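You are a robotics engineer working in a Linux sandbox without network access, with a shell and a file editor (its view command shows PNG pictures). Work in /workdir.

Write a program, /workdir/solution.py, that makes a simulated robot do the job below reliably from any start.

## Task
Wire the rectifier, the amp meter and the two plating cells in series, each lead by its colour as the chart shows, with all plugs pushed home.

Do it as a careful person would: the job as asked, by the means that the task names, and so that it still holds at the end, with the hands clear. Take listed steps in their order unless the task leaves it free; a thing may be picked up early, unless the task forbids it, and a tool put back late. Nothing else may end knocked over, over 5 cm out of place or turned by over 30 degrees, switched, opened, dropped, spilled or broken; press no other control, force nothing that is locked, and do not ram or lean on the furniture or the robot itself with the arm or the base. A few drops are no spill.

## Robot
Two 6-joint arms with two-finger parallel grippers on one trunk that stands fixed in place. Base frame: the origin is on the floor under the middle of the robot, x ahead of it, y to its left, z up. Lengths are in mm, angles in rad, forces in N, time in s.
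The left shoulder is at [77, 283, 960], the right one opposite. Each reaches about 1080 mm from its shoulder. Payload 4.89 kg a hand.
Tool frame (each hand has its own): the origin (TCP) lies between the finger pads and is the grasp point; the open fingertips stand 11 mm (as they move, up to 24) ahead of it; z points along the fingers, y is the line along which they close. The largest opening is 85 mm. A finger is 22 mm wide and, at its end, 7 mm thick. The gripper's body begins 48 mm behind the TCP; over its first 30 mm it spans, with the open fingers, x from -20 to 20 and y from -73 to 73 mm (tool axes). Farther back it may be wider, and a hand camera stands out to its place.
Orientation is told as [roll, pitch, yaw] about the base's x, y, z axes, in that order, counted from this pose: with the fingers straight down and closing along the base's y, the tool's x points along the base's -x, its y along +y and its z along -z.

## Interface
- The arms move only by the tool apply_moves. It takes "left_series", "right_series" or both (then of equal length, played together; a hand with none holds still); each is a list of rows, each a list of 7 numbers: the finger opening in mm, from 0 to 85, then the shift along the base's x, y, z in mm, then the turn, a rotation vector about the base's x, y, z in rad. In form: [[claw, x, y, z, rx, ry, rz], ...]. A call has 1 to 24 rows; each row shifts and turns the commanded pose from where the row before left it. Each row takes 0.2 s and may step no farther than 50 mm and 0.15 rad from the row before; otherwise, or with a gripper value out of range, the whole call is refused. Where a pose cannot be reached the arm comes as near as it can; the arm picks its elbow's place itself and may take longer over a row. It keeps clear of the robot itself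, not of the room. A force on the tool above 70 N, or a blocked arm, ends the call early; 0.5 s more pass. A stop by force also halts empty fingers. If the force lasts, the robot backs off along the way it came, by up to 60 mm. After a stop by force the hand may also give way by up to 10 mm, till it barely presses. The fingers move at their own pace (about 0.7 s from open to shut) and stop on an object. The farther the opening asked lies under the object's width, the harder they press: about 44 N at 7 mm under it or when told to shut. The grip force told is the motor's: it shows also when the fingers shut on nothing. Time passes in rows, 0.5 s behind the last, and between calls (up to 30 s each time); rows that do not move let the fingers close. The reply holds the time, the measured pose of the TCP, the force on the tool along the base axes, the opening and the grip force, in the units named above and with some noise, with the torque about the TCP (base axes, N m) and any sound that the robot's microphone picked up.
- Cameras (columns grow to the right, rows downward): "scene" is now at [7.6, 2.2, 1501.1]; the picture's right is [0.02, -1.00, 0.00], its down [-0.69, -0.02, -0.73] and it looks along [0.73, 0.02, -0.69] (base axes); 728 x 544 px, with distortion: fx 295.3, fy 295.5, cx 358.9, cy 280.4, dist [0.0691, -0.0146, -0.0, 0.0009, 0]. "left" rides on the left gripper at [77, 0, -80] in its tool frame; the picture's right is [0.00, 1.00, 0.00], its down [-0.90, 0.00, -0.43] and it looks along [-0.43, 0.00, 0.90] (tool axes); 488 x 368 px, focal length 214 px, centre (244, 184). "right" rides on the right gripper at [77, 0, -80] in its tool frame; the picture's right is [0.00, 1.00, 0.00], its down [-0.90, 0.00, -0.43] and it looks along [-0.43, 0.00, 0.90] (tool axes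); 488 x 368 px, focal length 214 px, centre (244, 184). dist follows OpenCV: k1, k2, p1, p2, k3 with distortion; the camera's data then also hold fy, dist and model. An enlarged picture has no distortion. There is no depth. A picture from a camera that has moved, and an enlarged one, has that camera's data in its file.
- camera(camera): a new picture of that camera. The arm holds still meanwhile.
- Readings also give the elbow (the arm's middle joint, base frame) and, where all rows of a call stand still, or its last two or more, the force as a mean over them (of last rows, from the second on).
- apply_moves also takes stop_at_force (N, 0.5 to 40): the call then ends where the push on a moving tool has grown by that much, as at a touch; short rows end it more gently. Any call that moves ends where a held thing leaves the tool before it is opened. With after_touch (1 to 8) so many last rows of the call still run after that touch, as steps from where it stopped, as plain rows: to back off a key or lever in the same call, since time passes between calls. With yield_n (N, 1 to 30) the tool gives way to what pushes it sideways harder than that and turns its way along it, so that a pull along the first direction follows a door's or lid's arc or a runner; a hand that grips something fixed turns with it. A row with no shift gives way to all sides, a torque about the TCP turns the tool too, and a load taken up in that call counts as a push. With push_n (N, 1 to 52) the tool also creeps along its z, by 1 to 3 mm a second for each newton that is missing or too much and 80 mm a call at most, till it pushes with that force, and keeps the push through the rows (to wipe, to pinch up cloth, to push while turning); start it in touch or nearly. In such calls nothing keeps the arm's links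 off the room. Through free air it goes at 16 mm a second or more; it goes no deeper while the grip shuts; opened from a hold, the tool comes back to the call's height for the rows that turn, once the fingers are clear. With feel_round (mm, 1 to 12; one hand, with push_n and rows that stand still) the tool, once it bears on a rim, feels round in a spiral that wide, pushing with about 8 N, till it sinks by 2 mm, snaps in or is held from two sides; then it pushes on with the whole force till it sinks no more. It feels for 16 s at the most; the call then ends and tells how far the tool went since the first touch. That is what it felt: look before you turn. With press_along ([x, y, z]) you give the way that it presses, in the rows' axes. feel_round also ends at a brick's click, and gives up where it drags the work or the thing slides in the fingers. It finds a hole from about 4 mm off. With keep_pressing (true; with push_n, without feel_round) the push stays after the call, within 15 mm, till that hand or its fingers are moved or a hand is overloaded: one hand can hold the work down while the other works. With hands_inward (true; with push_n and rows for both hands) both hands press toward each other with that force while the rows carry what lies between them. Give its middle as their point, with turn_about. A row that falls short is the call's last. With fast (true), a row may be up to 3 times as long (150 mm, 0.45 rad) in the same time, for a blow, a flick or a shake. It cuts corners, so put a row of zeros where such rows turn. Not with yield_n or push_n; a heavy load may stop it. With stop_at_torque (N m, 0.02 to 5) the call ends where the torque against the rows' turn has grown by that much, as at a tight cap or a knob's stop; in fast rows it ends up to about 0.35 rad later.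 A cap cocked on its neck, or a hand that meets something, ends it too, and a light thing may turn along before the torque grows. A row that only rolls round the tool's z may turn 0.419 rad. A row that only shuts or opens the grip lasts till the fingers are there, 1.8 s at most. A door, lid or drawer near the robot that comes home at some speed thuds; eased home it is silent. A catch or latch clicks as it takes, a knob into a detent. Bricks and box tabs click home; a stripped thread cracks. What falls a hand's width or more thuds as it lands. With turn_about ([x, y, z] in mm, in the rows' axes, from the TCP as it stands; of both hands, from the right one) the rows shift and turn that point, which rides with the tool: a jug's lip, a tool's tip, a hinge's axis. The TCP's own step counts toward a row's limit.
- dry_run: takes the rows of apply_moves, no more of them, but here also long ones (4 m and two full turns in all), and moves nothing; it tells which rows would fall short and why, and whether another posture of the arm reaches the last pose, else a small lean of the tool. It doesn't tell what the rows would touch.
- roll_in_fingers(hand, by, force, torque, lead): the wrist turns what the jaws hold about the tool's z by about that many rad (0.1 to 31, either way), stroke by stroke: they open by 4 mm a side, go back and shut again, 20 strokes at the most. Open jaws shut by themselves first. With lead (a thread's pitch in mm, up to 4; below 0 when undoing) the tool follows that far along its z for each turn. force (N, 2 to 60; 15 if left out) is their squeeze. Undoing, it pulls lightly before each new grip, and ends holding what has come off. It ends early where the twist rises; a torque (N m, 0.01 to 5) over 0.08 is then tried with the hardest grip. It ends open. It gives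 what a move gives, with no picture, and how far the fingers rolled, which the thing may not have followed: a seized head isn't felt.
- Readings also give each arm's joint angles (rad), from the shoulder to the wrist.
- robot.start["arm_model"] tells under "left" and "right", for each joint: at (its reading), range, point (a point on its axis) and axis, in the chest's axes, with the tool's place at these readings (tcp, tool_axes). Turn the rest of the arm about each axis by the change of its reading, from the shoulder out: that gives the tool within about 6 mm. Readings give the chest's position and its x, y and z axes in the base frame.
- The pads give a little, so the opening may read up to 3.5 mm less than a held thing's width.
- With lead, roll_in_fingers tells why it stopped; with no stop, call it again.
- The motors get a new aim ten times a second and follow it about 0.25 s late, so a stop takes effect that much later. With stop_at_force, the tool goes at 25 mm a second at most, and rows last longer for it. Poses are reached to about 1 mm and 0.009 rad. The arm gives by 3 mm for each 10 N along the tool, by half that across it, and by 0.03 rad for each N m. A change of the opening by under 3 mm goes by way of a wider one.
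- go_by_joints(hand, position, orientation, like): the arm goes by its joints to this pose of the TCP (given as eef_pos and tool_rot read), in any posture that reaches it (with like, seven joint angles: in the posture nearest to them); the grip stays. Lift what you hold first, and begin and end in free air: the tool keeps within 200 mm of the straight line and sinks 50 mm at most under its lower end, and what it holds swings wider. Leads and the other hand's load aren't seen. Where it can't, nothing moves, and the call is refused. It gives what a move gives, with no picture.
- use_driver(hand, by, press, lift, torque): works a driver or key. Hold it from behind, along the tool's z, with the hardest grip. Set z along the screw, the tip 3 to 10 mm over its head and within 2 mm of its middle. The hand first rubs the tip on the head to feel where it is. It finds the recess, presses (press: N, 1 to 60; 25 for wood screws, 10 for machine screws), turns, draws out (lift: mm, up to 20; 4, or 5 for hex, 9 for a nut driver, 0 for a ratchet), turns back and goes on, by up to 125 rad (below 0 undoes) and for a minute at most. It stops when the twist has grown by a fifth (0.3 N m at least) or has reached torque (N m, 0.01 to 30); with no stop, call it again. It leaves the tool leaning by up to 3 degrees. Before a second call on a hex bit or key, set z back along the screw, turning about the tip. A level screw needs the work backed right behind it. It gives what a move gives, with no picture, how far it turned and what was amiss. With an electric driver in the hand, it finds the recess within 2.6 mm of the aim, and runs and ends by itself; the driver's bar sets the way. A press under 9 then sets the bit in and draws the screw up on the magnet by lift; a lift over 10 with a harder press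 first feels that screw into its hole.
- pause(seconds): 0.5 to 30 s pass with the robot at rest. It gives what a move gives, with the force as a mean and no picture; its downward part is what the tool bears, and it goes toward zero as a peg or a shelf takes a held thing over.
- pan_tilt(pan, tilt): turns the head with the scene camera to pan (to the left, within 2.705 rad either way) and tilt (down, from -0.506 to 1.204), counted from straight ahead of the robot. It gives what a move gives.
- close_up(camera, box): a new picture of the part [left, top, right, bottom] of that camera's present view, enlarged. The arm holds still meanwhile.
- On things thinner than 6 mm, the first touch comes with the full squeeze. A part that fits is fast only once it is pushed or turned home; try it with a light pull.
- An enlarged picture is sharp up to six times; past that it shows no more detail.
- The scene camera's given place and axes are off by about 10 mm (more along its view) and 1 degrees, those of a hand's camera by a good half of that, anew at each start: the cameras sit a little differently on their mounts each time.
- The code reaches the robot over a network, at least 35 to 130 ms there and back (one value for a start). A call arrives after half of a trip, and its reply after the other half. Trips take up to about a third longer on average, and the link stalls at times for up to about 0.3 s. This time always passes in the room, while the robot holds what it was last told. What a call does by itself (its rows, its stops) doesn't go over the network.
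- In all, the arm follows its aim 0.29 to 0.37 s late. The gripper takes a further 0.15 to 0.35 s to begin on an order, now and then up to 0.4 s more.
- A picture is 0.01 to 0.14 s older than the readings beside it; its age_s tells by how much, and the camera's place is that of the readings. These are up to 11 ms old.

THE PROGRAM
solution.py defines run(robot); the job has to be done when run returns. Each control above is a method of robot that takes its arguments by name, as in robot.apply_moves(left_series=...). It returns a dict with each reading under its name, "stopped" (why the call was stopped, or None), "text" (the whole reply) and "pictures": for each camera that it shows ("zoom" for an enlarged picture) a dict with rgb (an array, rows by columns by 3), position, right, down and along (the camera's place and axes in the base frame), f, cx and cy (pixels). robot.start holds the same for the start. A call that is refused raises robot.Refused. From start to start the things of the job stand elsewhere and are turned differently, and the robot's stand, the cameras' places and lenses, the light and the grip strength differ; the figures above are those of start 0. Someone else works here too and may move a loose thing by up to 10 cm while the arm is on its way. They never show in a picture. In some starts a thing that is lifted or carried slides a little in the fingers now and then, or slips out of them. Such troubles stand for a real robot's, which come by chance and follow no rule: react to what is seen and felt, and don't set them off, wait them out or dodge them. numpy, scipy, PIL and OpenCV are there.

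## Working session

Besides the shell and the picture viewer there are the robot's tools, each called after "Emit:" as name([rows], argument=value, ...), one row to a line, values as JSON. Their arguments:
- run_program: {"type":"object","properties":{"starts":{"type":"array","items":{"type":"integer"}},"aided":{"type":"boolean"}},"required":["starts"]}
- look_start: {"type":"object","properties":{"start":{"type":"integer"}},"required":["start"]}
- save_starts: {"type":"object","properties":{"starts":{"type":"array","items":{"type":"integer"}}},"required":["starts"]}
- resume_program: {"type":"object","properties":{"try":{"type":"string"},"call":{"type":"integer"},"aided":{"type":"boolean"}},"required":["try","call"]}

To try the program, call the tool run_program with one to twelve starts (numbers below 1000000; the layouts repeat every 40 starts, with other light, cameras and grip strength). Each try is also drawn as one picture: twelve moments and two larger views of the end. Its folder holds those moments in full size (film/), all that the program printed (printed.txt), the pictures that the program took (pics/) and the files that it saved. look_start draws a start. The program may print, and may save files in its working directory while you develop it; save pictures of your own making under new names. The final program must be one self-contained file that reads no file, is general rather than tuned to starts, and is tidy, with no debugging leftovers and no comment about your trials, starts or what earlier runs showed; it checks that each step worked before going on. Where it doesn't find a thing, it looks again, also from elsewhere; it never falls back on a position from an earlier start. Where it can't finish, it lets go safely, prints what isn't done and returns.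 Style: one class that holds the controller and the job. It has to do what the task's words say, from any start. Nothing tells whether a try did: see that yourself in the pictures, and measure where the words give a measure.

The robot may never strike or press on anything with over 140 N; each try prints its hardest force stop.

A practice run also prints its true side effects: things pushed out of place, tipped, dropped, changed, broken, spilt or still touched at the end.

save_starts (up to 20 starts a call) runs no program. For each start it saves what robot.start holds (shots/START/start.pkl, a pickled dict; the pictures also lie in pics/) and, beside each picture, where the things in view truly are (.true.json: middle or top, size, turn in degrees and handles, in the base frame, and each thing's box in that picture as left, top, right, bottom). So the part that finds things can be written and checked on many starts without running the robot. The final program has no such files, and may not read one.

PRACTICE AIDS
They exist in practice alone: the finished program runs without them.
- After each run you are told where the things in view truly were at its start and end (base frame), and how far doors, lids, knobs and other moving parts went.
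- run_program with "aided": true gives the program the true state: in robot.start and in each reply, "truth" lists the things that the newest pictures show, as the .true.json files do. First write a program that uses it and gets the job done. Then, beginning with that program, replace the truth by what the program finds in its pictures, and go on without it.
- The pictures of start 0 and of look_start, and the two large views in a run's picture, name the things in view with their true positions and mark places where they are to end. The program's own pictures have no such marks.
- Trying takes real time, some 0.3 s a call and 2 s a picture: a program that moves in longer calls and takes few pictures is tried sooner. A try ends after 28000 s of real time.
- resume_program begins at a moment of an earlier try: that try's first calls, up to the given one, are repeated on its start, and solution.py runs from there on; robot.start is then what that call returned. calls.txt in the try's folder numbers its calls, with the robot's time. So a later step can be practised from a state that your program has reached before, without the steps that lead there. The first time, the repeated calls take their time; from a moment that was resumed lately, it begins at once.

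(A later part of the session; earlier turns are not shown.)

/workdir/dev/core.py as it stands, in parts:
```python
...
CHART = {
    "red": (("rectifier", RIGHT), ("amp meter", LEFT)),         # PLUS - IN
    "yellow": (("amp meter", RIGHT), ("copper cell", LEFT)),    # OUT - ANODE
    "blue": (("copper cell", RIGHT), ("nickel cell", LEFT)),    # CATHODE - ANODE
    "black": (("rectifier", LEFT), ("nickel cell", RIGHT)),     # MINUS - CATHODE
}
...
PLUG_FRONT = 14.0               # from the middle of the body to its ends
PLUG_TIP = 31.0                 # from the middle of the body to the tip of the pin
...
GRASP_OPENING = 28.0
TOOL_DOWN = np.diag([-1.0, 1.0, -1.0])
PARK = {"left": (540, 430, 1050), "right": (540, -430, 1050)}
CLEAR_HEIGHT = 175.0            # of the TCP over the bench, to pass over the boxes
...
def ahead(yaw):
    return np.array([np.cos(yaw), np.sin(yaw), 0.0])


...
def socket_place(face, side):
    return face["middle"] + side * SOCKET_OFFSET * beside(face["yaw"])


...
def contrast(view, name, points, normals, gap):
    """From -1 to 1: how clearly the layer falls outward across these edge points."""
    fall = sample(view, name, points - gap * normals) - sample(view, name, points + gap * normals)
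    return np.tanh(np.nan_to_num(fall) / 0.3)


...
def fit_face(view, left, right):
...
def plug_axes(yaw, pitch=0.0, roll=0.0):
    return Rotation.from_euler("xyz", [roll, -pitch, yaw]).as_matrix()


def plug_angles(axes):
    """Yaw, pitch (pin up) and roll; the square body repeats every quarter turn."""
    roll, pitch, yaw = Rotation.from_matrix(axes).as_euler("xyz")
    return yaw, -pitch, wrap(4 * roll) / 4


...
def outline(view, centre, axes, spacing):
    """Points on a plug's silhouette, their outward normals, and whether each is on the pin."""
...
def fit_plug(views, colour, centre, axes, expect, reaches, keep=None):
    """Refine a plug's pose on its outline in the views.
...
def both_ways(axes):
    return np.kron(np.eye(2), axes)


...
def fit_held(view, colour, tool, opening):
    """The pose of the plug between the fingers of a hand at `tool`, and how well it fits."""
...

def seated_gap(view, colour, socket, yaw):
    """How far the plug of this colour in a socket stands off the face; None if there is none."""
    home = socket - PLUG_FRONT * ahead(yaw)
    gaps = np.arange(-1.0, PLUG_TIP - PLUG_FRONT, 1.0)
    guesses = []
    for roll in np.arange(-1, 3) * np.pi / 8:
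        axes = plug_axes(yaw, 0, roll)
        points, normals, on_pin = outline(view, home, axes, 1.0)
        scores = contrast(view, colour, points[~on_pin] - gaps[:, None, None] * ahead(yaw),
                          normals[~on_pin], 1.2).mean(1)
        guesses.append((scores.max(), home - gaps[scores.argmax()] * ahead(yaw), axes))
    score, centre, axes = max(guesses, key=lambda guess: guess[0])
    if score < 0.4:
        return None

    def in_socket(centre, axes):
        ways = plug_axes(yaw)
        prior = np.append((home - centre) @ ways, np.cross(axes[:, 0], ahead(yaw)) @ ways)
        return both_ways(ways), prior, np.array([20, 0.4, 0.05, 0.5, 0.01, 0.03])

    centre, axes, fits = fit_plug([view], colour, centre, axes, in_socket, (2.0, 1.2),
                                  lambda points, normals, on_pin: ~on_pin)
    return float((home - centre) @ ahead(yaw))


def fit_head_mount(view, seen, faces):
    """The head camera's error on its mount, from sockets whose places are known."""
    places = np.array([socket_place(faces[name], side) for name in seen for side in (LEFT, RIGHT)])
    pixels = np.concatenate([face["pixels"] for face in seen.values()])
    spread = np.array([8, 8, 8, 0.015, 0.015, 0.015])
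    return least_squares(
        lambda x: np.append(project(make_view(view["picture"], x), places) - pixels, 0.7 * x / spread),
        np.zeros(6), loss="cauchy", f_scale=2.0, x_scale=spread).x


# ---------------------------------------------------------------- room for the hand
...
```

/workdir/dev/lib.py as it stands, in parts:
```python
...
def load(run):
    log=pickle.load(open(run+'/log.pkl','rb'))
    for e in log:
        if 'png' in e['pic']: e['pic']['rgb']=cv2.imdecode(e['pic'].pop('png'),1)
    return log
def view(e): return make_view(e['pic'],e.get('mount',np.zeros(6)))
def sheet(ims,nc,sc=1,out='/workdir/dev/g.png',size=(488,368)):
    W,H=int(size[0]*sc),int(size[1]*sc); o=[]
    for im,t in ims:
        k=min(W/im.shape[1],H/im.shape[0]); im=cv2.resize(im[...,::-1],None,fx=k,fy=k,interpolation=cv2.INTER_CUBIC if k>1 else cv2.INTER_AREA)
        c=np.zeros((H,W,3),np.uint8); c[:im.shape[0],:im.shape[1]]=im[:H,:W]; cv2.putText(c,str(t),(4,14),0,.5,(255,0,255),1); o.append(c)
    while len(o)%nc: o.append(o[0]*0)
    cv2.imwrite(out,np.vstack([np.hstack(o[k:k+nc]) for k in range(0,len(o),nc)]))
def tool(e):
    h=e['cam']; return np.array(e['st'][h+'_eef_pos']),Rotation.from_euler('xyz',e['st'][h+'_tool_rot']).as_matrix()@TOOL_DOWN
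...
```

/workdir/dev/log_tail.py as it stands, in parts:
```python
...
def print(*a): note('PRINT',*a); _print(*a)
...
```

```bash
cd /workdir && for s in 1 6; do grep -v "^    d" runs/010_start$s/trace.txt | cut -c1-220; done; cd dev; python - <<'EOF'
from lib import *
ims=[]
for s in (1,6):
    log=load(f'../runs/010_start{s}')
    for i,e in enumerate(log):
        if e['tag']=='pick' and log[i+1]['tag']=='see_box' and log[i+2]['tag']!='see_held':
            ims+=[(log[k]['pic']['rgb'],f'{s}:{k}') for k in (i-2,i-1,i,i+1)]
sheet(ims,4,1)
EOF
```

```text
survey pic 13 [('red', 0.92), ('red', 0.92), ('yel', 0.93), ('yel', 0.93), ('blu', 0.88), ('blu', 0.86), ('bla', 0.92), ('bla', 0.92)] seated 0
serve ('rectifier', 1) black call 32 pic 14 (array([803., 207., 746.]), array([-1.,  0.,  1.]), {'opening': 28.0, 'fit': True, 'room': np.float64(13.924025774605788), 'cost': 0.0})
  held black gap 11.9 at [-1.16  0.14 22.22] ang [ 0.4  0.4 -0.7] q 0.83
  call 62 heard: snap
  seated black gap 9.4
survey pic 22 [('red', 0.93), ('red', 0.92), ('yel', 0.93), ('yel', 0.93), ('blu', 0.87), ('blu', 0.86), ('bla', 0.92)] seated 1
serve ('nickel cell', -1) black call 82 pic 23 (array([ 770., -391.,  746.]), array([-2.,  0.,  1.]), {'opening': 28.0, 'fit': True, 'room': np.float64(60.64781601985503), 'cost': 0.0})
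  held black gap 11.8 at [-1.32  1.35 23.56] ang [ 0.3  0.7 -1.5] q 0.81
  call 112 heard: snap
  seated black gap 8.6
survey pic 31 [('red', 0.93), ('red', 0.92), ('yel', 0.93), ('yel', 0.93), ('blu', 0.87), ('blu', 0.86)] seated 2
serve ('nickel cell', 1) blue call 128 pic 32 (array([ 769., -279.,  748.]), array([18.,  0., 27.]), {'opening': 28.0, 'fit': True, 'room': np.float64(46.002192870849825), 'cost': 0.0})
  held blue gap 11.8 at [-2.26  1.58 24.18] ang [ 0.   0.6 -3.5] q 0.88
  call 159 heard: snap
  seated blue gap 0.5
  seated black gap 1.4
survey pic 40 [('red', 0.93), ('red', 0.93), ('yel', 0.93), ('yel', 0.93), ('blu', 0.88)] seated 3
serve ('copper cell', -1) blue call 176 pic 41 (array([ 768., -163.,  747.]), array([ 39.,   0., -10.]), {'opening': 28.0, 'fit': True, 'room': np.float64(53.91813089991973), 'cost': 0.0})
  held blue gap 12.0 at [-1.3   1.38 23.99] ang [ 0.1  0.9 -3.4] q 0.90
  call 206 heard: snap
  seated blue gap 0.3
survey pic 49 [('red', 0.93), ('red', 0.93), ('yel', 0.93), ('yel', 0.93)] seated 4
serve ('rectifier', -1) red call 225 pic 50 (array([813., 260., 746.]), array([6., 0., 3.]), {'opening': 28.0, 'fit': True, 'room': np.float64(27.902304893807308), 'cost': 0.0})
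  held red gap 11.9 at [ 2.15  0.37 20.14] ang [ 0.5 -0.1 -0.8] q 0.84
  call 255 heard: snap
  seated black gap 4.9
  seated red gap 1.2
survey pic 58 [('red', 0.89), ('yel', 0.93), ('yel', 0.93)] seated 5
serve ('amp meter', 1) red call 272 pic 59 (array([825., 155., 746.]), array([2., 0., 4.]), {'opening': 28.0, 'fit': True, 'room': np.float64(2.9929780247044633), 'cost': 0.0})
PRINT red lead at the amp meter: the red plug has moved
survey pic 65 [('yel', 0.93), ('yel', 0.93)] seated 6
serve ('amp meter', -1) yellow call 288 pic 66 (array([710.,   9., 747.]), array([-2.,  0., -7.]), {'opening': 28.0, 'fit': True, 'room': np.float64(56.39341420973837), 'cost': 0.0})
  held yellow gap 11.8 at [-0.35  0.22 21.7 ] ang [ 0.4  2.  -0.3] q 0.84
  call 320 heard: snap
  seated yellow gap 0.4
survey pic 74 [('yel', 0.84)] seated 7
serve ('copper cell', 1) yellow call 340 pic 75 (array([ 761., -173.,  748.]), array([-46.,  -0.,  23.]), {'opening': 28.0, 'fit': True, 'room': np.float64(61.86658145867076), 'cost': 0.0})
PRINT yellow lead at the copper cell: the plug or its lead was held back
  STOP call 352 ['play', 'move', 'lay_down', 'let_go', 'serve'] stopped in row 3 (right hand): the force on the tool changed by as much as was asked; the commanded pose now lies on the row's line, as far along as the too
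  seated blue gap 0.6
PRINT All plugs are home.
survey pic 13 [('red', 0.9), ('red', 0.9), ('yel', 0.91), ('yel', 0.9), ('blu', 0.85), ('blu', 0.79), ('bla', 0.91), ('bla', 0.89)] seated 0
serve ('copper cell', -1) blue call 32 pic 14 (array([ 716., -183.,  746.]), array([-24.,   0.,  -6.]), {'opening': 28.0, 'fit': True, 'room': np.float64(35.907424542468746), 'cost': 0.0})
  held blue gap 11.9 at [-1.52 -0.32 24.92] ang [-0.  -0.8  0.3] q 0.84
  call 63 heard: snap
  seated blue gap 0.8
survey pic 22 [('red', 0.91), ('red', 0.9), ('yel', 0.91), ('yel', 0.9), ('blu', 0.83), ('bla', 0.91), ('bla', 0.89)] seated 1
serve ('nickel cell', 1) blue call 80 pic 23 (array([ 694., -291.,  746.]), array([-28.,   0.,  -7.]), {'opening': 28.0, 'fit': True, 'room': np.float64(39.23382283751077), 'cost': 0.0})
  held blue gap 11.9 at [-2.92 -0.11 24.38] ang [-0.2  0.7  1.8] q 0.80
  held blue gap 11.9 at [-2.84 -0.22 24.36] ang [0.  0.6 1.2] q 0.82
  held blue gap 11.9 at [-2.77 -0.23 24.59] ang [-0.2  0.7  1. ] q 0.81
  call 142 heard: snap
  seated blue gap 0.9
survey pic 35 [('red', 0.9), ('red', 0.9), ('yel', 0.91), ('yel', 0.9), ('bla', 0.9), ('bla', 0.89)] seated 2
serve ('nickel cell', -1) black call 159 pic 36 (array([ 618., -362.,  747.]), array([-18.,   0.,  22.]), {'opening': 28.0, 'fit': True, 'room': np.float64(92.65683597970065), 'cost': 0.0})
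  held black gap 16.8 at [-5.25  0.12 25.84] ang [ 0.2  3.4 39.8] q 0.84
  call 211 heard: snap
  seated blue gap 1.0
  seated black gap 1.2
survey pic 44 [('red', 0.9), ('red', 0.89), ('yel', 0.91), ('yel', 0.9), ('bla', 0.9)] seated 3
serve ('rectifier', 1) black call 229 pic 45 (array([622., 227., 746.]), array([16.,  0., -3.]), {'opening': 28.0, 'fit': True, 'room': np.float64(42.52029552145487), 'cost': 0.0})
  held black gap 12.1 at [ 0.26 -0.77 21.65] ang [ 0.1  1.2 -0.1] q 0.79
  call 260 heard: snap
  seated black gap 2.1
survey pic 53 [('red', 0.9), ('red', 0.9), ('yel', 0.91), ('yel', 0.9)] seated 4
serve ('rectifier', -1) red call 278 pic 54 (array([694., 268., 746.]), array([6., 0., 3.]), {'opening': 28.0, 'fit': True, 'room': np.float64(42.23904427579688), 'cost': 0.0})
  held red gap 12.1 at [ 0.18 -1.12 23.91] ang [-0.1 -0.1  1.2] q 0.86
  call 308 heard: snap
  seated black gap 4.4
  seated red gap 1.2
survey pic 62 [('red', 0.87), ('yel', 0.91), ('yel', 0.9)] seated 5
serve ('amp meter', 1) red call 326 pic 63 (array([707., 159., 746.]), array([16.,  0., -6.]), {'opening': 28.0, 'fit': True, 'room': np.float64(14.158060351380357), 'cost': 0.0})
PRINT red lead at the amp meter: the red plug has moved
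survey pic 69 [('yel', 0.9), ('yel', 0.9)] seated 6
serve ('amp meter', -1) yellow call 342 pic 70 (array([629., 100., 747.]), array([ -8.,   0., -13.]), {'opening': 28.0, 'fit': True, 'room': np.float64(56.1725510421196), 'cost': 0.0})
  STOP call 349 ['play', 'move', 'pick', 'serve', 'serve'] stopped in row 2 (left hand): the force on the tool changed by as much as was asked; the commanded pose now lies on the row's line, as far along as the tool got
  held yellow gap 11.7 at [ 2.17 -1.12 25.7 ] ang [-0.4  2.7  0.9] q 0.87
  call 378 heard: snap
  seated yellow gap 0.4
survey pic 78 [('yel', 0.9)] seated 7
serve ('copper cell', 1) yellow call 395 pic 79 (array([750., -88., 747.]), array([ 32.,   0., -24.]), {'opening': 28.0, 'fit': True, 'room': np.float64(7.025785248999711), 'cost': 2.4000000000000004})
  held yellow gap 12.5 at [-0.7   0.1  25.84] ang [0.9 0.1 2.3] q 0.85
  call 426 heard: snap
  seated yellow gap -0.1
  seated blue gap 0.5
PRINT All plugs are home.
```

View /workdir/dev/g.png

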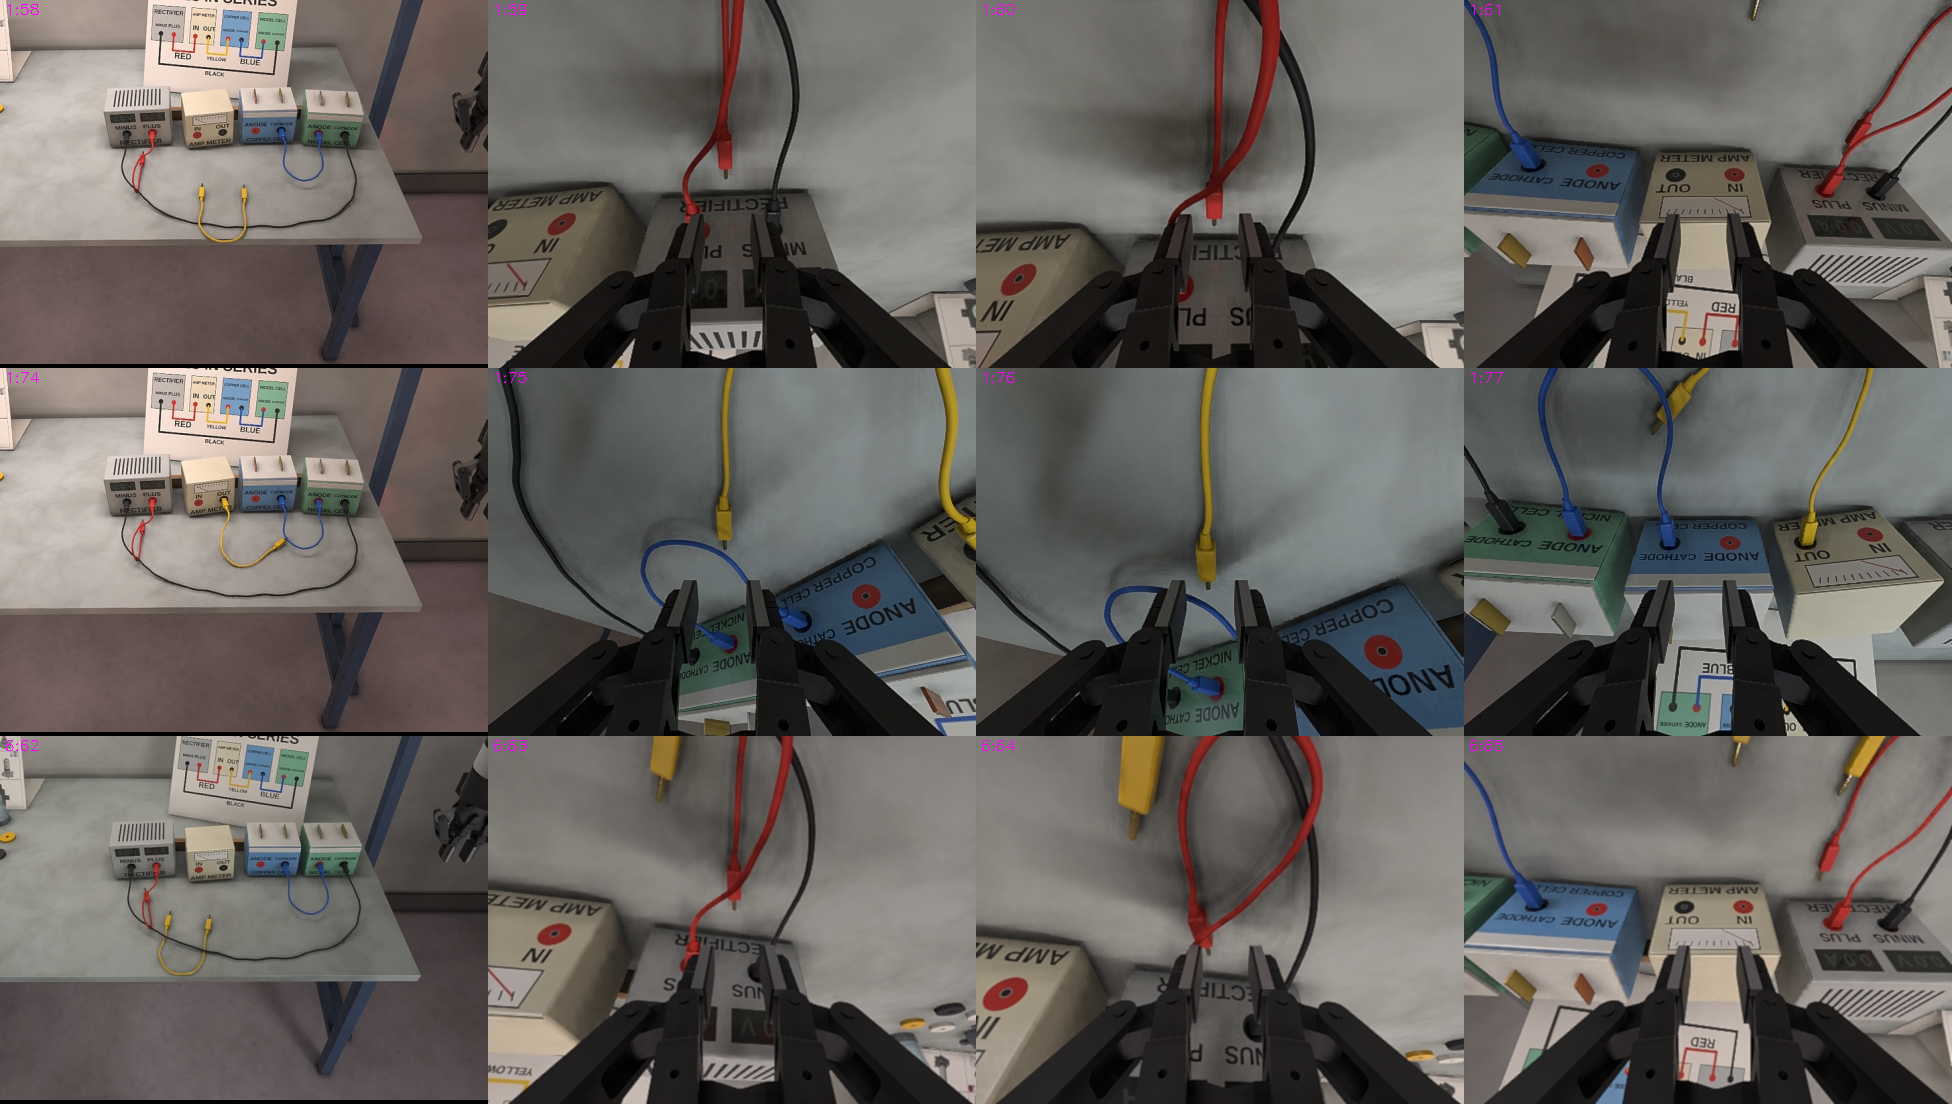

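```bash
cd /workdir && sed -n 340,356p runs/010_start1/calls.txt | cut -c1-420; cd dev; python - <<'EOF'
from lib import *
log=load('../runs/010_start1')
for k in (75,76): print({a:b for a,b in log[k]['st'].items() if a.startswith('right')})
print(pickle.load(open('../shots/1/start.pkl','rb'))['arm_model']['right'])
EOF
```

```text
340 522.1 s close_up
341 525.8 s apply_moves
342 529.8 s apply_moves
343 529.9 s camera
344 532.8 s apply_moves
345 532.9 s camera
346 534.5 s apply_moves
347 536.1 s apply_moves
348 537.5 s apply_moves
349 540.0 s apply_moves
350 541.9 s apply_moves
351 543.3 s apply_moves
352 546.6 s apply_moves
353 548.0 s apply_moves
354 549.7 s apply_moves
355 551.9 s apply_moves
356 553.3 s apply_moves
{'right_eef_pos': [754.7, -168.6, 837.9], 'right_tool_rot': [0.004, -0.354, -0.803], 'right_contact_force': [0.1, -0.9, 0.1], 'right_moment': [0.0, 0.03, 0.01], 'right_finger_gap': 28.2, 'right_gripper_force': 0.1, 'right_joint angles': [0.265, 0.721, 0.0, 1.482, 2.384, 1.878, 1.038], 'right_elbow': [328.7, -341.0, 1280.3], "right joints allow a turn about the tool's z of": [1.92, -4.014], 'right_mean force': [0.01, -0.1, -0.14], 'right hand out of reach, approached as far as the arm can': 'row 2 (row 2: the arm is stretched; short by 6.0 mm and 0.017 rad)'}
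{'right_eef_pos': [759.6, -169.2, 792.0], 'right_tool_rot': [-0.004, -0.349, -0.801], 'right_contact_force': [-0.2, 0.1, 0.0], 'right_moment': [-0.02, 0.0, 0.04], 'right_finger_gap': 28.2, 'right_gripper_force': 0.1, 'right_joint angles': [0.262, 0.798, 0.0, 1.478, 2.449, 1.874, 1.035], 'right_elbow': [351.0, -337.5, 1256.6], "right joints allow a turn about the tool's z of": [1.92, -4.014], 'right_mean force': [0.01, -0.1, -0.14], 'right hand out of reach, approached as far as the arm can': 'row 2 (row 2: the arm is stretched; short by 6.0 mm and 0.017 rad)'}
{'at': [-0.05131, 0.14853, 0.0, 1.531, 1.67953, 1.57097, -0.05096], 'range': [[-2.96706, 2.96706], [-1.65806, 1.95477], [0.0, 0.0], [0.03491, 2.86234], [-1.15192, 4.76475], [-2.96706, 2.96706], [-3.05433, 3.05433]], 'point': [[60.0, -420.0, 0.0], [67.1, -282.2, 0.0], [67.1, -282.2, 0.0], [123.1, -416.2, 420.3], [512.3, -436.2, 377.8], [518.8, -309.4, 377.8], [618.7, -314.5, 277.8]], 'axis': [[0.0, 0.0, 1.0], [0.0513, 0.9987, 0.0], [0.0, 0.0, 0.0], [0.0513, 0.9987, 0.0], [-0.0513, -0.9987, 0.0], [-0.9987, 0.0513, 0.0], [0.0, -0.0001, -1.0]], 'slides': [False, False, False, False, False, False, False], 'tcp': [618.7, -314.5, 135.8], 'tool_axes': [[-1.0, 0.0002, 0.0], [0.0002, 1.0, -0.0001], [0.0, -0.0001, -1.0]]}
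```

```bash
cd /workdir && cat > solution.py <<'EOF'
def run(robot):
    print(robot.start['text'])
    r=robot.apply_moves(right_series=[[0,0,0,40,0,0,0],[0,0,0,0,0,0,0]],stop_at_force=6)
    print(r['text']); print(r['stopped'])
    r=robot.apply_moves(right_series=[[0,0,0,0,0,0,0]])
    print(r['text'])
EOF
```

```text
(no output)
```

Emit:
resume_program(try="010_start1", call=348)

```text
start 1: the program ran to its end; ended at 541 s after 2 calls; force stops 0; side effects: cells yellow lead b is still touched; cells blue lead is still touched; picture: runs/011_start1/film.png
truly, at the start (base frame, mm): red lead middle [731.0, 200.0, 743.0]; red plug middle [812.0, 259.0, 746.0], turned -84.0 degrees; red plug middle [827.0, 165.0, 746.0], turned -82.0 degrees; yellow lead middle [620.0, -38.0, 746.0]; yellow plug middle [712.0, 7.0, 746.0], turned -92.0 degrees; yellow plug middle [707.0, -89.0, 746.0], turned -92.0 degrees; blue lead middle [673.0, -258.0, 743.0]; blue plug middle [747.0, -188.0, 746.0], turned -74.0 degrees; blue plug middle [772.0, -280.0, 746.0], turned -74.0 degrees; black lead middle [643.0, -87.0, 743.0]; black plug middle [803.0, 206.0, 746.0], turned -91.0 degrees; black plug middle [774.0, -393.0, 746.0], turned -93.0 degrees; rectifier middle [928.0, 165.0, 799.0], turned -86.0 degrees; nickel cell middle [915.0, -319.0, 801.0], turned -95.0 degrees; amp meter middle [923.0, -6.0, 794.0], turned -81.0 degrees
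truly, at the end (base frame, mm): red lead middle [759.0, 149.0, 771.0]; red plug middle [868.0, 130.0, 785.0], turned -87.0 degrees; red plug middle [825.0, 154.0, 746.0], turned -34.0 degrees; yellow lead middle [748.0, -81.0, 770.0]; yellow plug middle [870.0, -50.0, 785.0], turned -80.0 degrees; yellow plug middle [770.0, -183.0, 779.0], turned -135.0 degrees; blue lead middle [782.0, -227.0, 779.0]; blue plug middle [873.0, -192.0, 785.0], turned -89.0 degrees; blue plug middle [860.0, -281.0, 785.0], turned -96.0 degrees; black lead middle [684.0, -84.0, 755.0]; black plug middle [864.0, 193.0, 785.0], turned -86.0 degrees; copper cell middle [934.0, -159.0, 801.0], turned -89.0 degrees; nickel cell middle [918.0, -319.0, 801.0], turned -96.0 degrees; amp meter middle [925.0, -7.0, 794.0], turned -79.0 degrees; rectifier middle [928.0, 165.0, 799.0], turned -86.0 degrees; wiring chart middle [1189.0, -40.0, 873.0], turned -101.0 degrees
]
left_contact_force: [-0.1, -0.9, 0.8]
left_mean force: [0.02, 0.13, 0.09]
left_moment: [-0.03, -0.05, -0.01]
left_finger_gap: 27.9
left_gripper_force: 0.1
left_joint angles: [-0.309, -0.049, 0.0, 1.854, 1.805, 1.567, -0.309]
left_elbow: [43.4, 406.1, 1383.0]
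right_eef_pos: [759.0, -168.8, 771.2]
right_tool_rot: [0.009, -0.368, -0.796]
right_contact_force: [2.6, 2.6, 10.7]
right_mean force: [-0.52, 0.87, 6.14]
right_moment: [0.04, -0.05, -0.01]
right_finger_gap: 11.6
right_gripper_force: 32.1
right_joint angles: [0.265, 0.831, 0.0, 1.499, 2.522, 1.885, 1.03]
right_elbow: [360.0, -329.0, 1247.0]
right joints allow a turn about the tool's z of: [1.92, -4.014]
chest position: [-0.6, 0.3, 960.1]
chest axes: [[1.0, 0.0, 0.0008], [0.0, 1.0, -0.0004], [-0.0008, 0.0004, 1.0]]
head pan, tilt: [0.002, 0.719]
t: 540.0
left_eef_pos: [539.4, 431.4, 1051.5]
left_tool_rot: [-0.003, -0.002, 0.0]
left_contact_force: [-0.1, -0.2, 0.6]
left_moment: [-0.01, -0.02, -0.01]
left_finger_gap: 27.9
left_gripper_force: 0.0
left_joint angles: [-0.309, -0.051, 0.0, 1.855, 1.805, 1.567, -0.309]
left_elbow: [43.4, 406.1, 1383.0]
right_eef_pos: [758.2, -171.2, 804.5]
right_tool_rot: [0.002, -0.364, -0.796]
right_contact_force: [-1.1, 0.3, -0.8]
right_moment: [-0.02, -0.02, -0.02]
right_finger_gap: 11.6
right_gripper_force: 31.7
right_joint angles: [0.262, 0.775, 0.0, 1.492, 2.454, 1.887, 1.028]
right_elbow: [345.6, -335.7, 1265.5]
right joints allow a turn about the tool's z of: [1.92, -4.014]
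chest position: [-0.2, 0.1, 960.0]
chest axes: [[1.0, 0.0, 0.0], [0.0, 1.0, 0.0], [0.0, 0.0, 1.0]]
head pan, tilt: [0.002, 0.719]
None
t: 541.0
left_eef_pos: [539.3, 431.4, 1051.5]
left_tool_rot: [-0.003, -0.002, 0.0]
left_contact_force: [0.0, 0.5, 0.0]
left_mean force: [-0.01, -0.25, 0.01]
left_moment: [0.01, -0.02, -0.01]
left_finger_gap: 27.9
left_gripper_force: 0.0
left_joint angles: [-0.309, -0.051, 0.0, 1.855, 1.805, 1.567, -0.309]
left_elbow: [43.4, 406.1, 1383.0]
right_eef_pos: [758.2, -171.2, 804.4]
right_tool_rot: [0.001, -0.365, -0.794]
right_contact_force: [-0.6, 0.0, -0.9]
right_mean force: [-0.39, 0.02, -0.29]
right_moment: [0.0, 0.02, 0.01]
right_finger_gap: 11.6
right_gripper_force: 32.3
right_joint angles: [0.262, 0.775, 0.0, 1.492, 2.454, 1.887, 1.028]
right_elbow: [345.6, -335.7, 1265.5]
right joints allow a turn about the tool's z of: [1.92, -4.014]
chest position: [-0.2, 0.1, 960.0]
chest axes: [[1.0, 0.0, 0.0], [0.0, 1.0, 0.0], [0.0, 0.0, 1.0]]
head pan, tilt: [0.002, 0.719]
```

```bash
cd /workdir/dev; python - <<'EOF'
from lib import *
ims=[]
for s in (1,3,6,10):
    log=load(f'../runs/010_start{s}')
    for nm in ('rectifier','nickel cell'):
        i=[i for i,e in enumerate(log) if e['tag']=='inspect' and e['name']==nm][-1]
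        ims+=[(log[k]['pic']['rgb'],f'{s}:{k}') for k in (i-2,i-1,i)]
sheet(ims,6,.66)
EOF
```

```text
(no output)
```

View /workdir/dev/g.png

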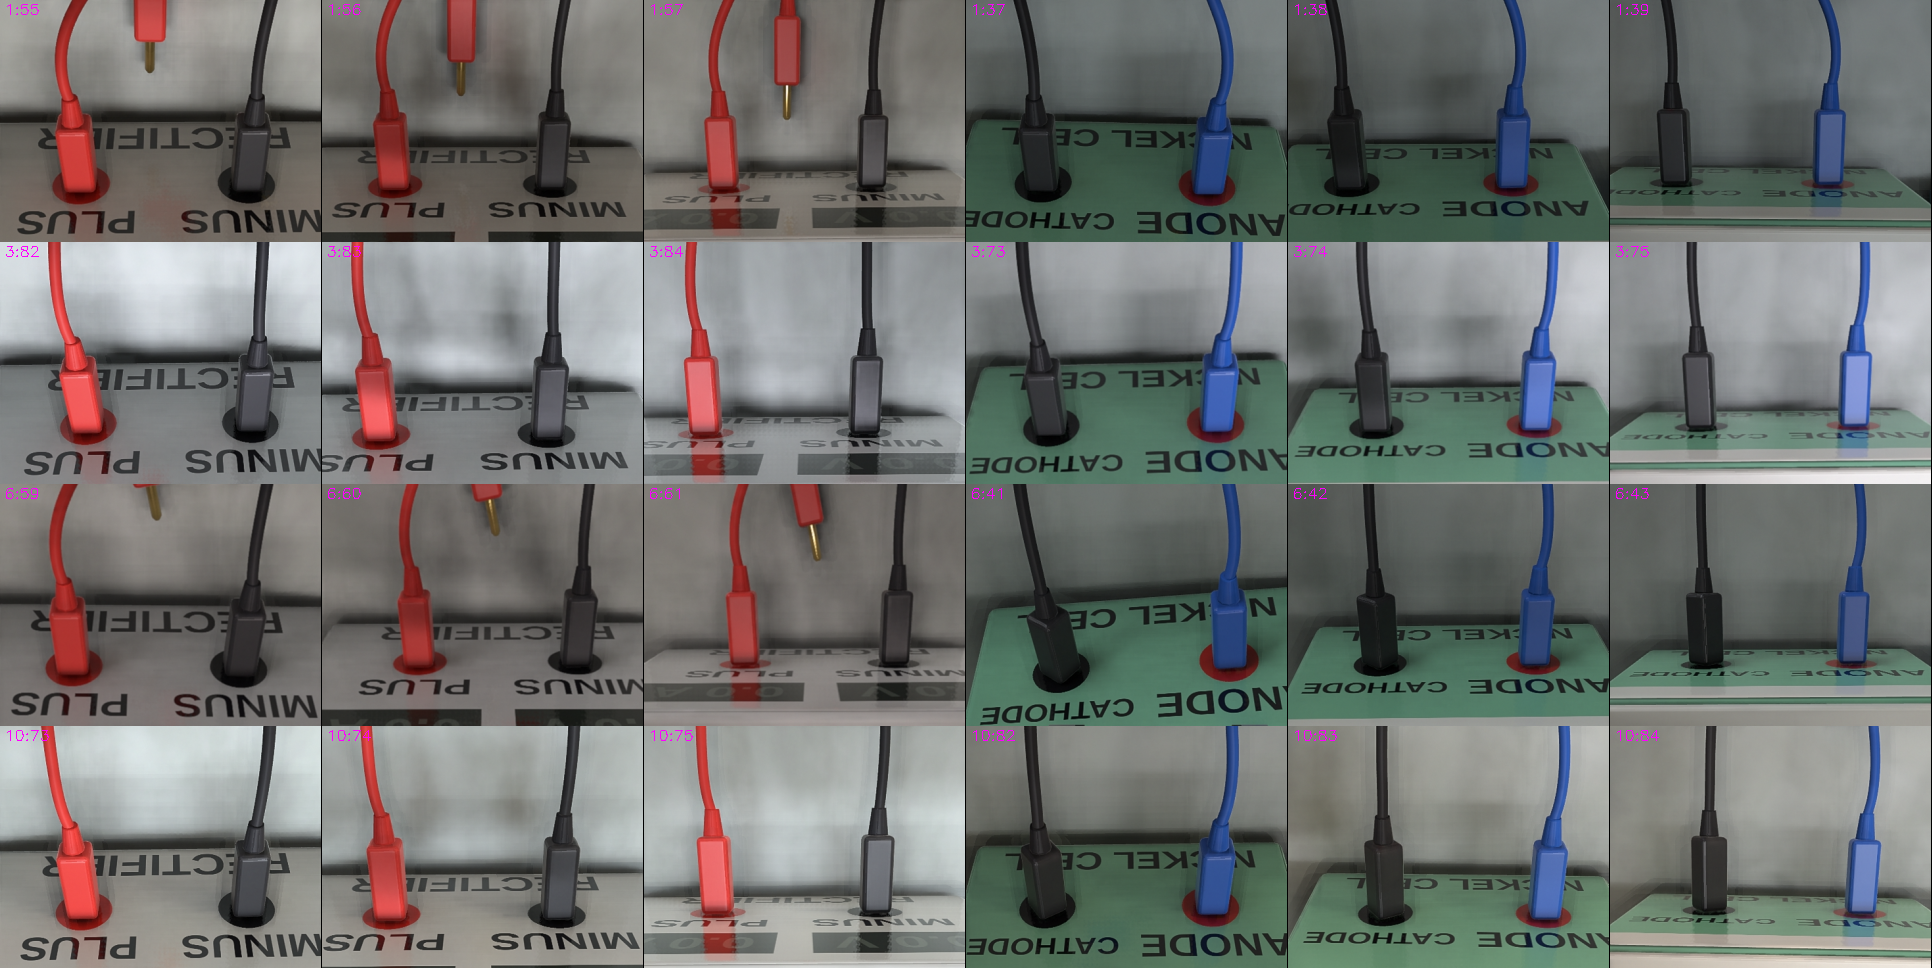

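```bash
cd /workdir/dev; python - <<'EOF'
s=open('core.py').read()
a=s.index('def seated_gap'); b=s.index('def fit_head_mount')
s=s[:a]+'''def seated_gap(view, colour, socket, yaw):
    """How far the plug of this colour in a socket stands off the face; None if there is none.

    It is told from the plug's rear half, which shows against the plain bench.
    """
    along = ahead(yaw)
    home = socket - PLUG_FRONT * along
    gaps = np.arange(-3.0, PLUG_TIP - PLUG_FRONT, 0.5)
    guesses = []
    for roll in np.arange(-1, 3) * np.pi / 8:
        for swing in (-0.06, 0, 0.06):
            axes = plug_axes(yaw + swing, 0, roll)
            centre = socket - PLUG_FRONT * axes[:, 0]
            points, normals, _ = outline(view, centre, axes, 0.6)
            rear = (points - centre) @ along < 0
            points, normals = points[rear], normals[rear]
            fits = contrast(view, colour, points - gaps[:, None, None] * along, normals, 0.8)
            scores = np.average(fits, 1, 1 + 4 * (normals @ along) ** 2)
            guesses.append((scores.max(), centre - gaps[scores.argmax()] * along, axes))
    score, centre, axes = max(guesses, key=lambda guess: guess[0])
    SC.append(score)
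    if score < 0.4:
        return None

    def in_socket(centre, axes):
        ways = plug_axes(yaw)
        prior = np.append((home - centre) @ ways, np.cross(axes[:, 0], along) @ ways)
        return both_ways(ways), prior, np.array([20, 1.0, 0.05, 0.5, 0.005, 0.05])

    centre, _, _ = fit_plug([view], colour, centre, axes, in_socket, (1.2, 0.8),
                            lambda points, normals, on_pin: (points - centre) @ along < 0)
    return float((home - centre) @ along)


'''+s[b:]
s=s.replace("TOOL_DOWN = np","SC=[]\nTOOL_DOWN = np")
open('core.py','w').write(s)
EOF
cat > e_seat.py <<'EOF'
from lib import *
import core
cols={s:c for c,ss in CHART.items() for s in ss}
for s in (1,3,6,10):
    log=load(f'../runs/010_start{s}'); out=[]
    for i,e in enumerate(log):
        if e['tag']=='inspect' and log[i-2]['tag']=='see_box':
            v=view(e); f=e['faces'][e['name']]; g=fit_face(v,socket_place(f,1),socket_place(f,-1)); o=f"q{g['quality']:.2f} d{np.linalg.norm(g['middle']-f['middle']):.1f}"
            for side in (1,-1):
                c=cols[e['name'],side]; gap=seated_gap(v,c,socket_place(g,side),g['yaw']); o+=f" {c[:3]} {core.SC[-1]:.2f}"+('' if gap is None else f' [{gap:.1f}]')
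            out.append(o)
    print(s,' | '.join(out))
EOF
python e_seat.py
```

```text
1 q0.92 d0.6 bla 0.81 [1.0] red 0.01 | q0.92 d0.4 blu 0.01 bla 0.89 [1.5] | q0.92 d0.7 blu 0.97 [1.5] bla 0.94 [1.5] | q0.91 d0.2 yel 0.01 blu 0.94 [1.6] | q0.92 d0.8 bla 0.83 [1.5] red 0.99 [1.4] | q1.00 d0.1 red 0.01 yel 0.02 | q0.91 d0.3 red 0.01 yel 0.91 [0.8] | q0.91 d0.3 yel 0.00 blu 0.95 [1.6]
3 q0.80 d0.8 yel 0.98 [0.8] blu 0.04 | q0.91 d0.4 red 0.00 yel 0.99 [1.3] | q0.92 d0.5 bla 0.23 red 0.97 [1.1] | q0.91 d0.4 red 0.98 [1.2] yel 0.99 [1.4] | q0.79 d0.9 yel 0.98 [1.4] blu 0.94 [1.8] | q0.90 d0.8 blu 0.96 [0.9] bla 0.04 | q0.90 d0.8 blu 0.96 [1.0] bla 0.93 [1.1] | q0.92 d0.8 bla 0.79 [1.3] red 0.98 [1.3]
6 q0.92 d0.6 yel 0.01 blu 0.92 [1.7] | q0.91 d0.3 blu 0.96 [1.7] bla 0.03 | q0.90 d0.4 blu 0.98 [2.1] bla 0.93 [1.7] | q0.92 d0.5 bla 0.85 [1.1] red 0.01 | q0.91 d0.8 bla 0.87 [1.3] red 0.95 [1.2] | q0.98 d0.2 red 0.01 yel 0.01 | q0.91 d0.8 red 0.01 yel 0.93 [1.0] | q0.91 d0.7 yel 0.99 [1.2] blu 0.96 [1.8]
10 q0.91 d0.5 blu 0.96 [1.5] bla 0.04 | q0.92 d0.3 yel 0.01 blu 0.93 [1.5] | q0.92 d0.7 bla 0.10 red 0.98 [1.2] | q0.92 d0.1 red 0.98 [1.2] yel 0.01 | q0.89 d0.4 yel 0.98 [1.3] blu 0.97 [1.6] | q0.91 d0.6 red 0.99 [1.2] yel 0.99 [1.1] | q0.92 d0.5 bla 0.89 [1.3] red 0.99 [1.4] | q0.90 d0.7 blu 0.96 [1.6] bla 0.76 [1.7]
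```

```bash
cd /workdir; awk '/serve .*nickel cell., 1/,/survey/' runs/010_start6/trace.txt | head -50 | cut -c1-150;  grep -c . runs/010_start*/trace.txt; grep -h "held" runs/010_start3/trace.txt runs/010_start10/trace.txt; cd dev; python - <<'EOF'
from lib import *
log=load('../runs/010_start6')
for i in range(23,33):
    e=log[i]
    print(i,e['tag'],e['bench'],e['faces']['nickel cell'],[(t['name'],t['centre'],t['yaw'],t['tilt']) for t in e['st']['truth'] if t['name'] in('nickel cell','blue plug')], e['mount'][:3],np.degrees(e['mount'][3:])) if e['tag'] in('see_held',) else 0
    if e['tag']=='see_held':
        c,A,q=fit_held(view(e),'blue',tool(e),11.9); print('   fit',c+2.5*A[:,0],np.degrees(plug_angles(A)))
EOF
```

```text
serve ('nickel cell', 1) blue call 80 pic 23 (array([ 694., -291.,  746.]), array([-28.,   0.,  -7.]), {'opening': 28.0, 'fit': True, 'room': np.float
  held blue gap 11.9 at [-2.92 -0.11 24.38] ang [-0.2  0.7  1.8] q 0.80
    d  -4.1 push   1.0 side [-0.1 -1.8  0.4] bend [38. 29. 70.] 
    d  -2.2 push  -0.4 side [-0.1 -1.7  0. ] bend [ 38.  87. 127.] 
    d   0.2 push   0.5 side [-0.1 -1.1  1.4] bend [38. 84. 18.] 
    d   1.5 push   6.2 side [-0.2 -2.3  2.1] bend [27. 90. 39.] 
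  held blue gap 11.9 at [-2.84 -0.22 24.36] ang [0.  0.6 1.2] q 0.82
    d  -3.4 push  -0.8 side [-0.1 -1.   0.1] bend [92.  9.  2.] 
    d  -1.3 push   0.2 side [0.  0.6 0.5] bend [ 8. -8.  0.] 
    d  -0.0 push   2.8 side [-0.  -0.5  0.7] bend [ 59. -19.   8.] 
    d   0.2 push  11.6 side [-0.1 -1.   3.2] bend [ 23. -25.   7.] 
  held blue gap 11.9 at [-2.77 -0.23 24.59] ang [-0.2  0.7  1. ] q 0.81
    d  -5.3 push   1.2 side [-0.  -0.4  0.1] bend [ 27. -53.  43.] 
    d  -3.1 push   0.7 side [ 0.   0.1 -1.2] bend [ 14. -96. -11.] 
    d  -0.6 push   0.7 side [ 0.   0.3 -1.5] bend [ 29. -76.  12.] 
    d   1.2 push   2.0 side [0.  0.6 0. ] bend [ 34. -45.  82.] 
    d   3.7 push   2.6 side [ 0.1  1.5 -0.6] bend [ 21. -46.  79.] 
    d   5.8 push   3.4 side [ 0.2  2.8 -0.7] bend [  1. -85.   7.] 
    d   7.5 push   3.9 side [ 0.1  1.9 -0.3] bend [ 31. -64.  25.] 
    d   8.8 push   3.7 side [0.1 2.1 0.3] bend [ 30. -60.  61.] 
    d   9.6 push   6.5 side [ 0.1  1.3 -0.2] bend [ 22. -81.  57.] 
    d  10.4 push   7.7 side [0.1 1.5 1.3] bend [ 41. -75.  53.] 
    d  10.7 push   9.5 side [0.1 1.8 1.2] bend [  2. -51.   3.] 
    d  13.0 push   8.8 side [-0.  -0.5  0.4] bend [ 20. -65.  31.] 
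  call 142 heard: snap
    d  15.0 push   7.4 side [-0.  -0.3  0.6] bend [ -1. -26.  13.] SNAP
    d  15.8 push  10.5 side [-0.  -0.2  1.3] bend [ 44.  16. -19.] SNAP
    d  16.7 push  11.4 side [-0.  0.  1.] bend [  9. -74. -55.] SNAP
  seated blue gap 0.9
survey pic 35 [('red', 0.9), ('red', 0.9), ('yel', 0.91), ('yel', 0.9), ('bla', 0.9), ('bla', 0.89)] seated 2
runs/010_start1/trace.txt:134
runs/010_start10/trace.txt:177
runs/010_start3/trace.txt:177
runs/010_start6/trace.txt:186
  held yellow gap 12.0 at [-0.78 -1.37 23.34] ang [ 0.1  1.3 -0.8] q 0.84
  held yellow gap 12.0 at [-1.18 -1.16 22.17] ang [-1.1  0.8  3.1] q 0.77
  held red gap 11.9 at [ 0.51 -0.45 20.92] ang [ 0.2 -0.5 -1.4] q 0.81
  held red gap 12.0 at [-0.82 -0.25 22.91] ang [ 0.3  0.8 -1.1] q 0.80
  held blue gap 11.8 at [ 0.75 -1.21 22.68] ang [ 0.1  1.9 -1. ] q 0.80
  held blue gap 12.1 at [-0.11 -1.19 21.88] ang [ 0.5 -0.8 -1.2] q 0.77
  held black gap 12.2 at [-0.65 -1.42 23.65] ang [ 0.4  3.  -1.8] q 0.74
  held black gap 11.9 at [-1.65 -0.33 22.33] ang [ 0.4  0.3 -1.4] q 0.81
  held blue gap 12.3 at [-0.41 -0.65 23.01] ang [-0.2  0.   0.9] q 0.80
  held blue gap 11.9 at [-0.39 -0.32 23.42] ang [0.2 0.1 0.8] q 0.83
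  held red gap 12.0 at [-0.82 -1.13 22.69] ang [-0.1  0.7  1.4] q 0.89
  held red gap 11.9 at [ 0.03 -1.2  22.76] ang [-0.3 -0.7  0.9] q 0.85
  held yellow gap 11.8 at [-0.14 -0.43 23.08] ang [-0.1 -0.6 -0.4] q 0.87
  held yellow gap 12.3 at [-1.5  -1.39 21.92] ang [-0.1 -0.8 -0.1] q 0.84
  held black gap 11.9 at [-1.74 -1.42 24.35] ang [-0.1  1.6  0.4] q 0.85
  held black gap 17.1 at [-5.31 -0.22 27.76] ang [ -0.    6.6 -37.9] q 0.86
26 see_held {'scene': np.float64(739.7009790071104), 'left': np.float64(740.5178620774577), 'right': np.float64(738.8840959367631)} {'middle': array([ 759.05, -314.91,  784.38]), 'yaw': np.float64(-0.0670977800931162)} [('blue plug', [771.0, -195.0, 785.0], -91.0, 90), ('blue plug', [698.0, -313.0, 803.0], -94.0, 89), ('nickel cell', [809.0, -318.0, 801.0], -94.0, 0)] [-2.51  3.22 -7.94] [-0.13 -0.25  0.1 ]
   fit [ 697.47 -312.97  802.97] [-4.22  0.43  1.81]
28 see_held {'scene': np.float64(739.7009790071104), 'left': np.float64(740.5178620774577), 'right': np.float64(738.8840959367631)} {'middle': array([ 759.31, -315.03,  784.38]), 'yaw': np.float64(-0.0649755425162122)} [('blue plug', [771.0, -195.0, 785.0], -90.0, 90), ('blue plug', [699.0, -310.0, 804.0], -94.0, 89), ('nickel cell', [809.0, -318.0, 801.0], -94.0, 0)] [-2.51  3.22 -7.94] [-0.13 -0.25  0.1 ]
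   fit [ 698.37 -310.06  803.35] [-3.96  0.34  1.23]
30 see_held {'scene': np.float64(739.7009790071104), 'left': np.float64(740.5178620774577), 'right': np.float64(738.8840959367631)} {'middle': array([ 759.34, -315.19,  784.38]), 'yaw': np.float64(-0.06793721564793621)} [('blue plug', [771.0, -195.0, 785.0], -90.0, 90), ('blue plug', [699.0, -311.0, 806.0], -94.0, 90), ('nickel cell', [809.0, -318.0, 801.0], -94.0, 0)] [-2.51  3.22 -7.94] [-0.13 -0.25  0.1 ]
   fit [ 698.28 -311.81  805.34] [-4.05  0.96  1.14]
```

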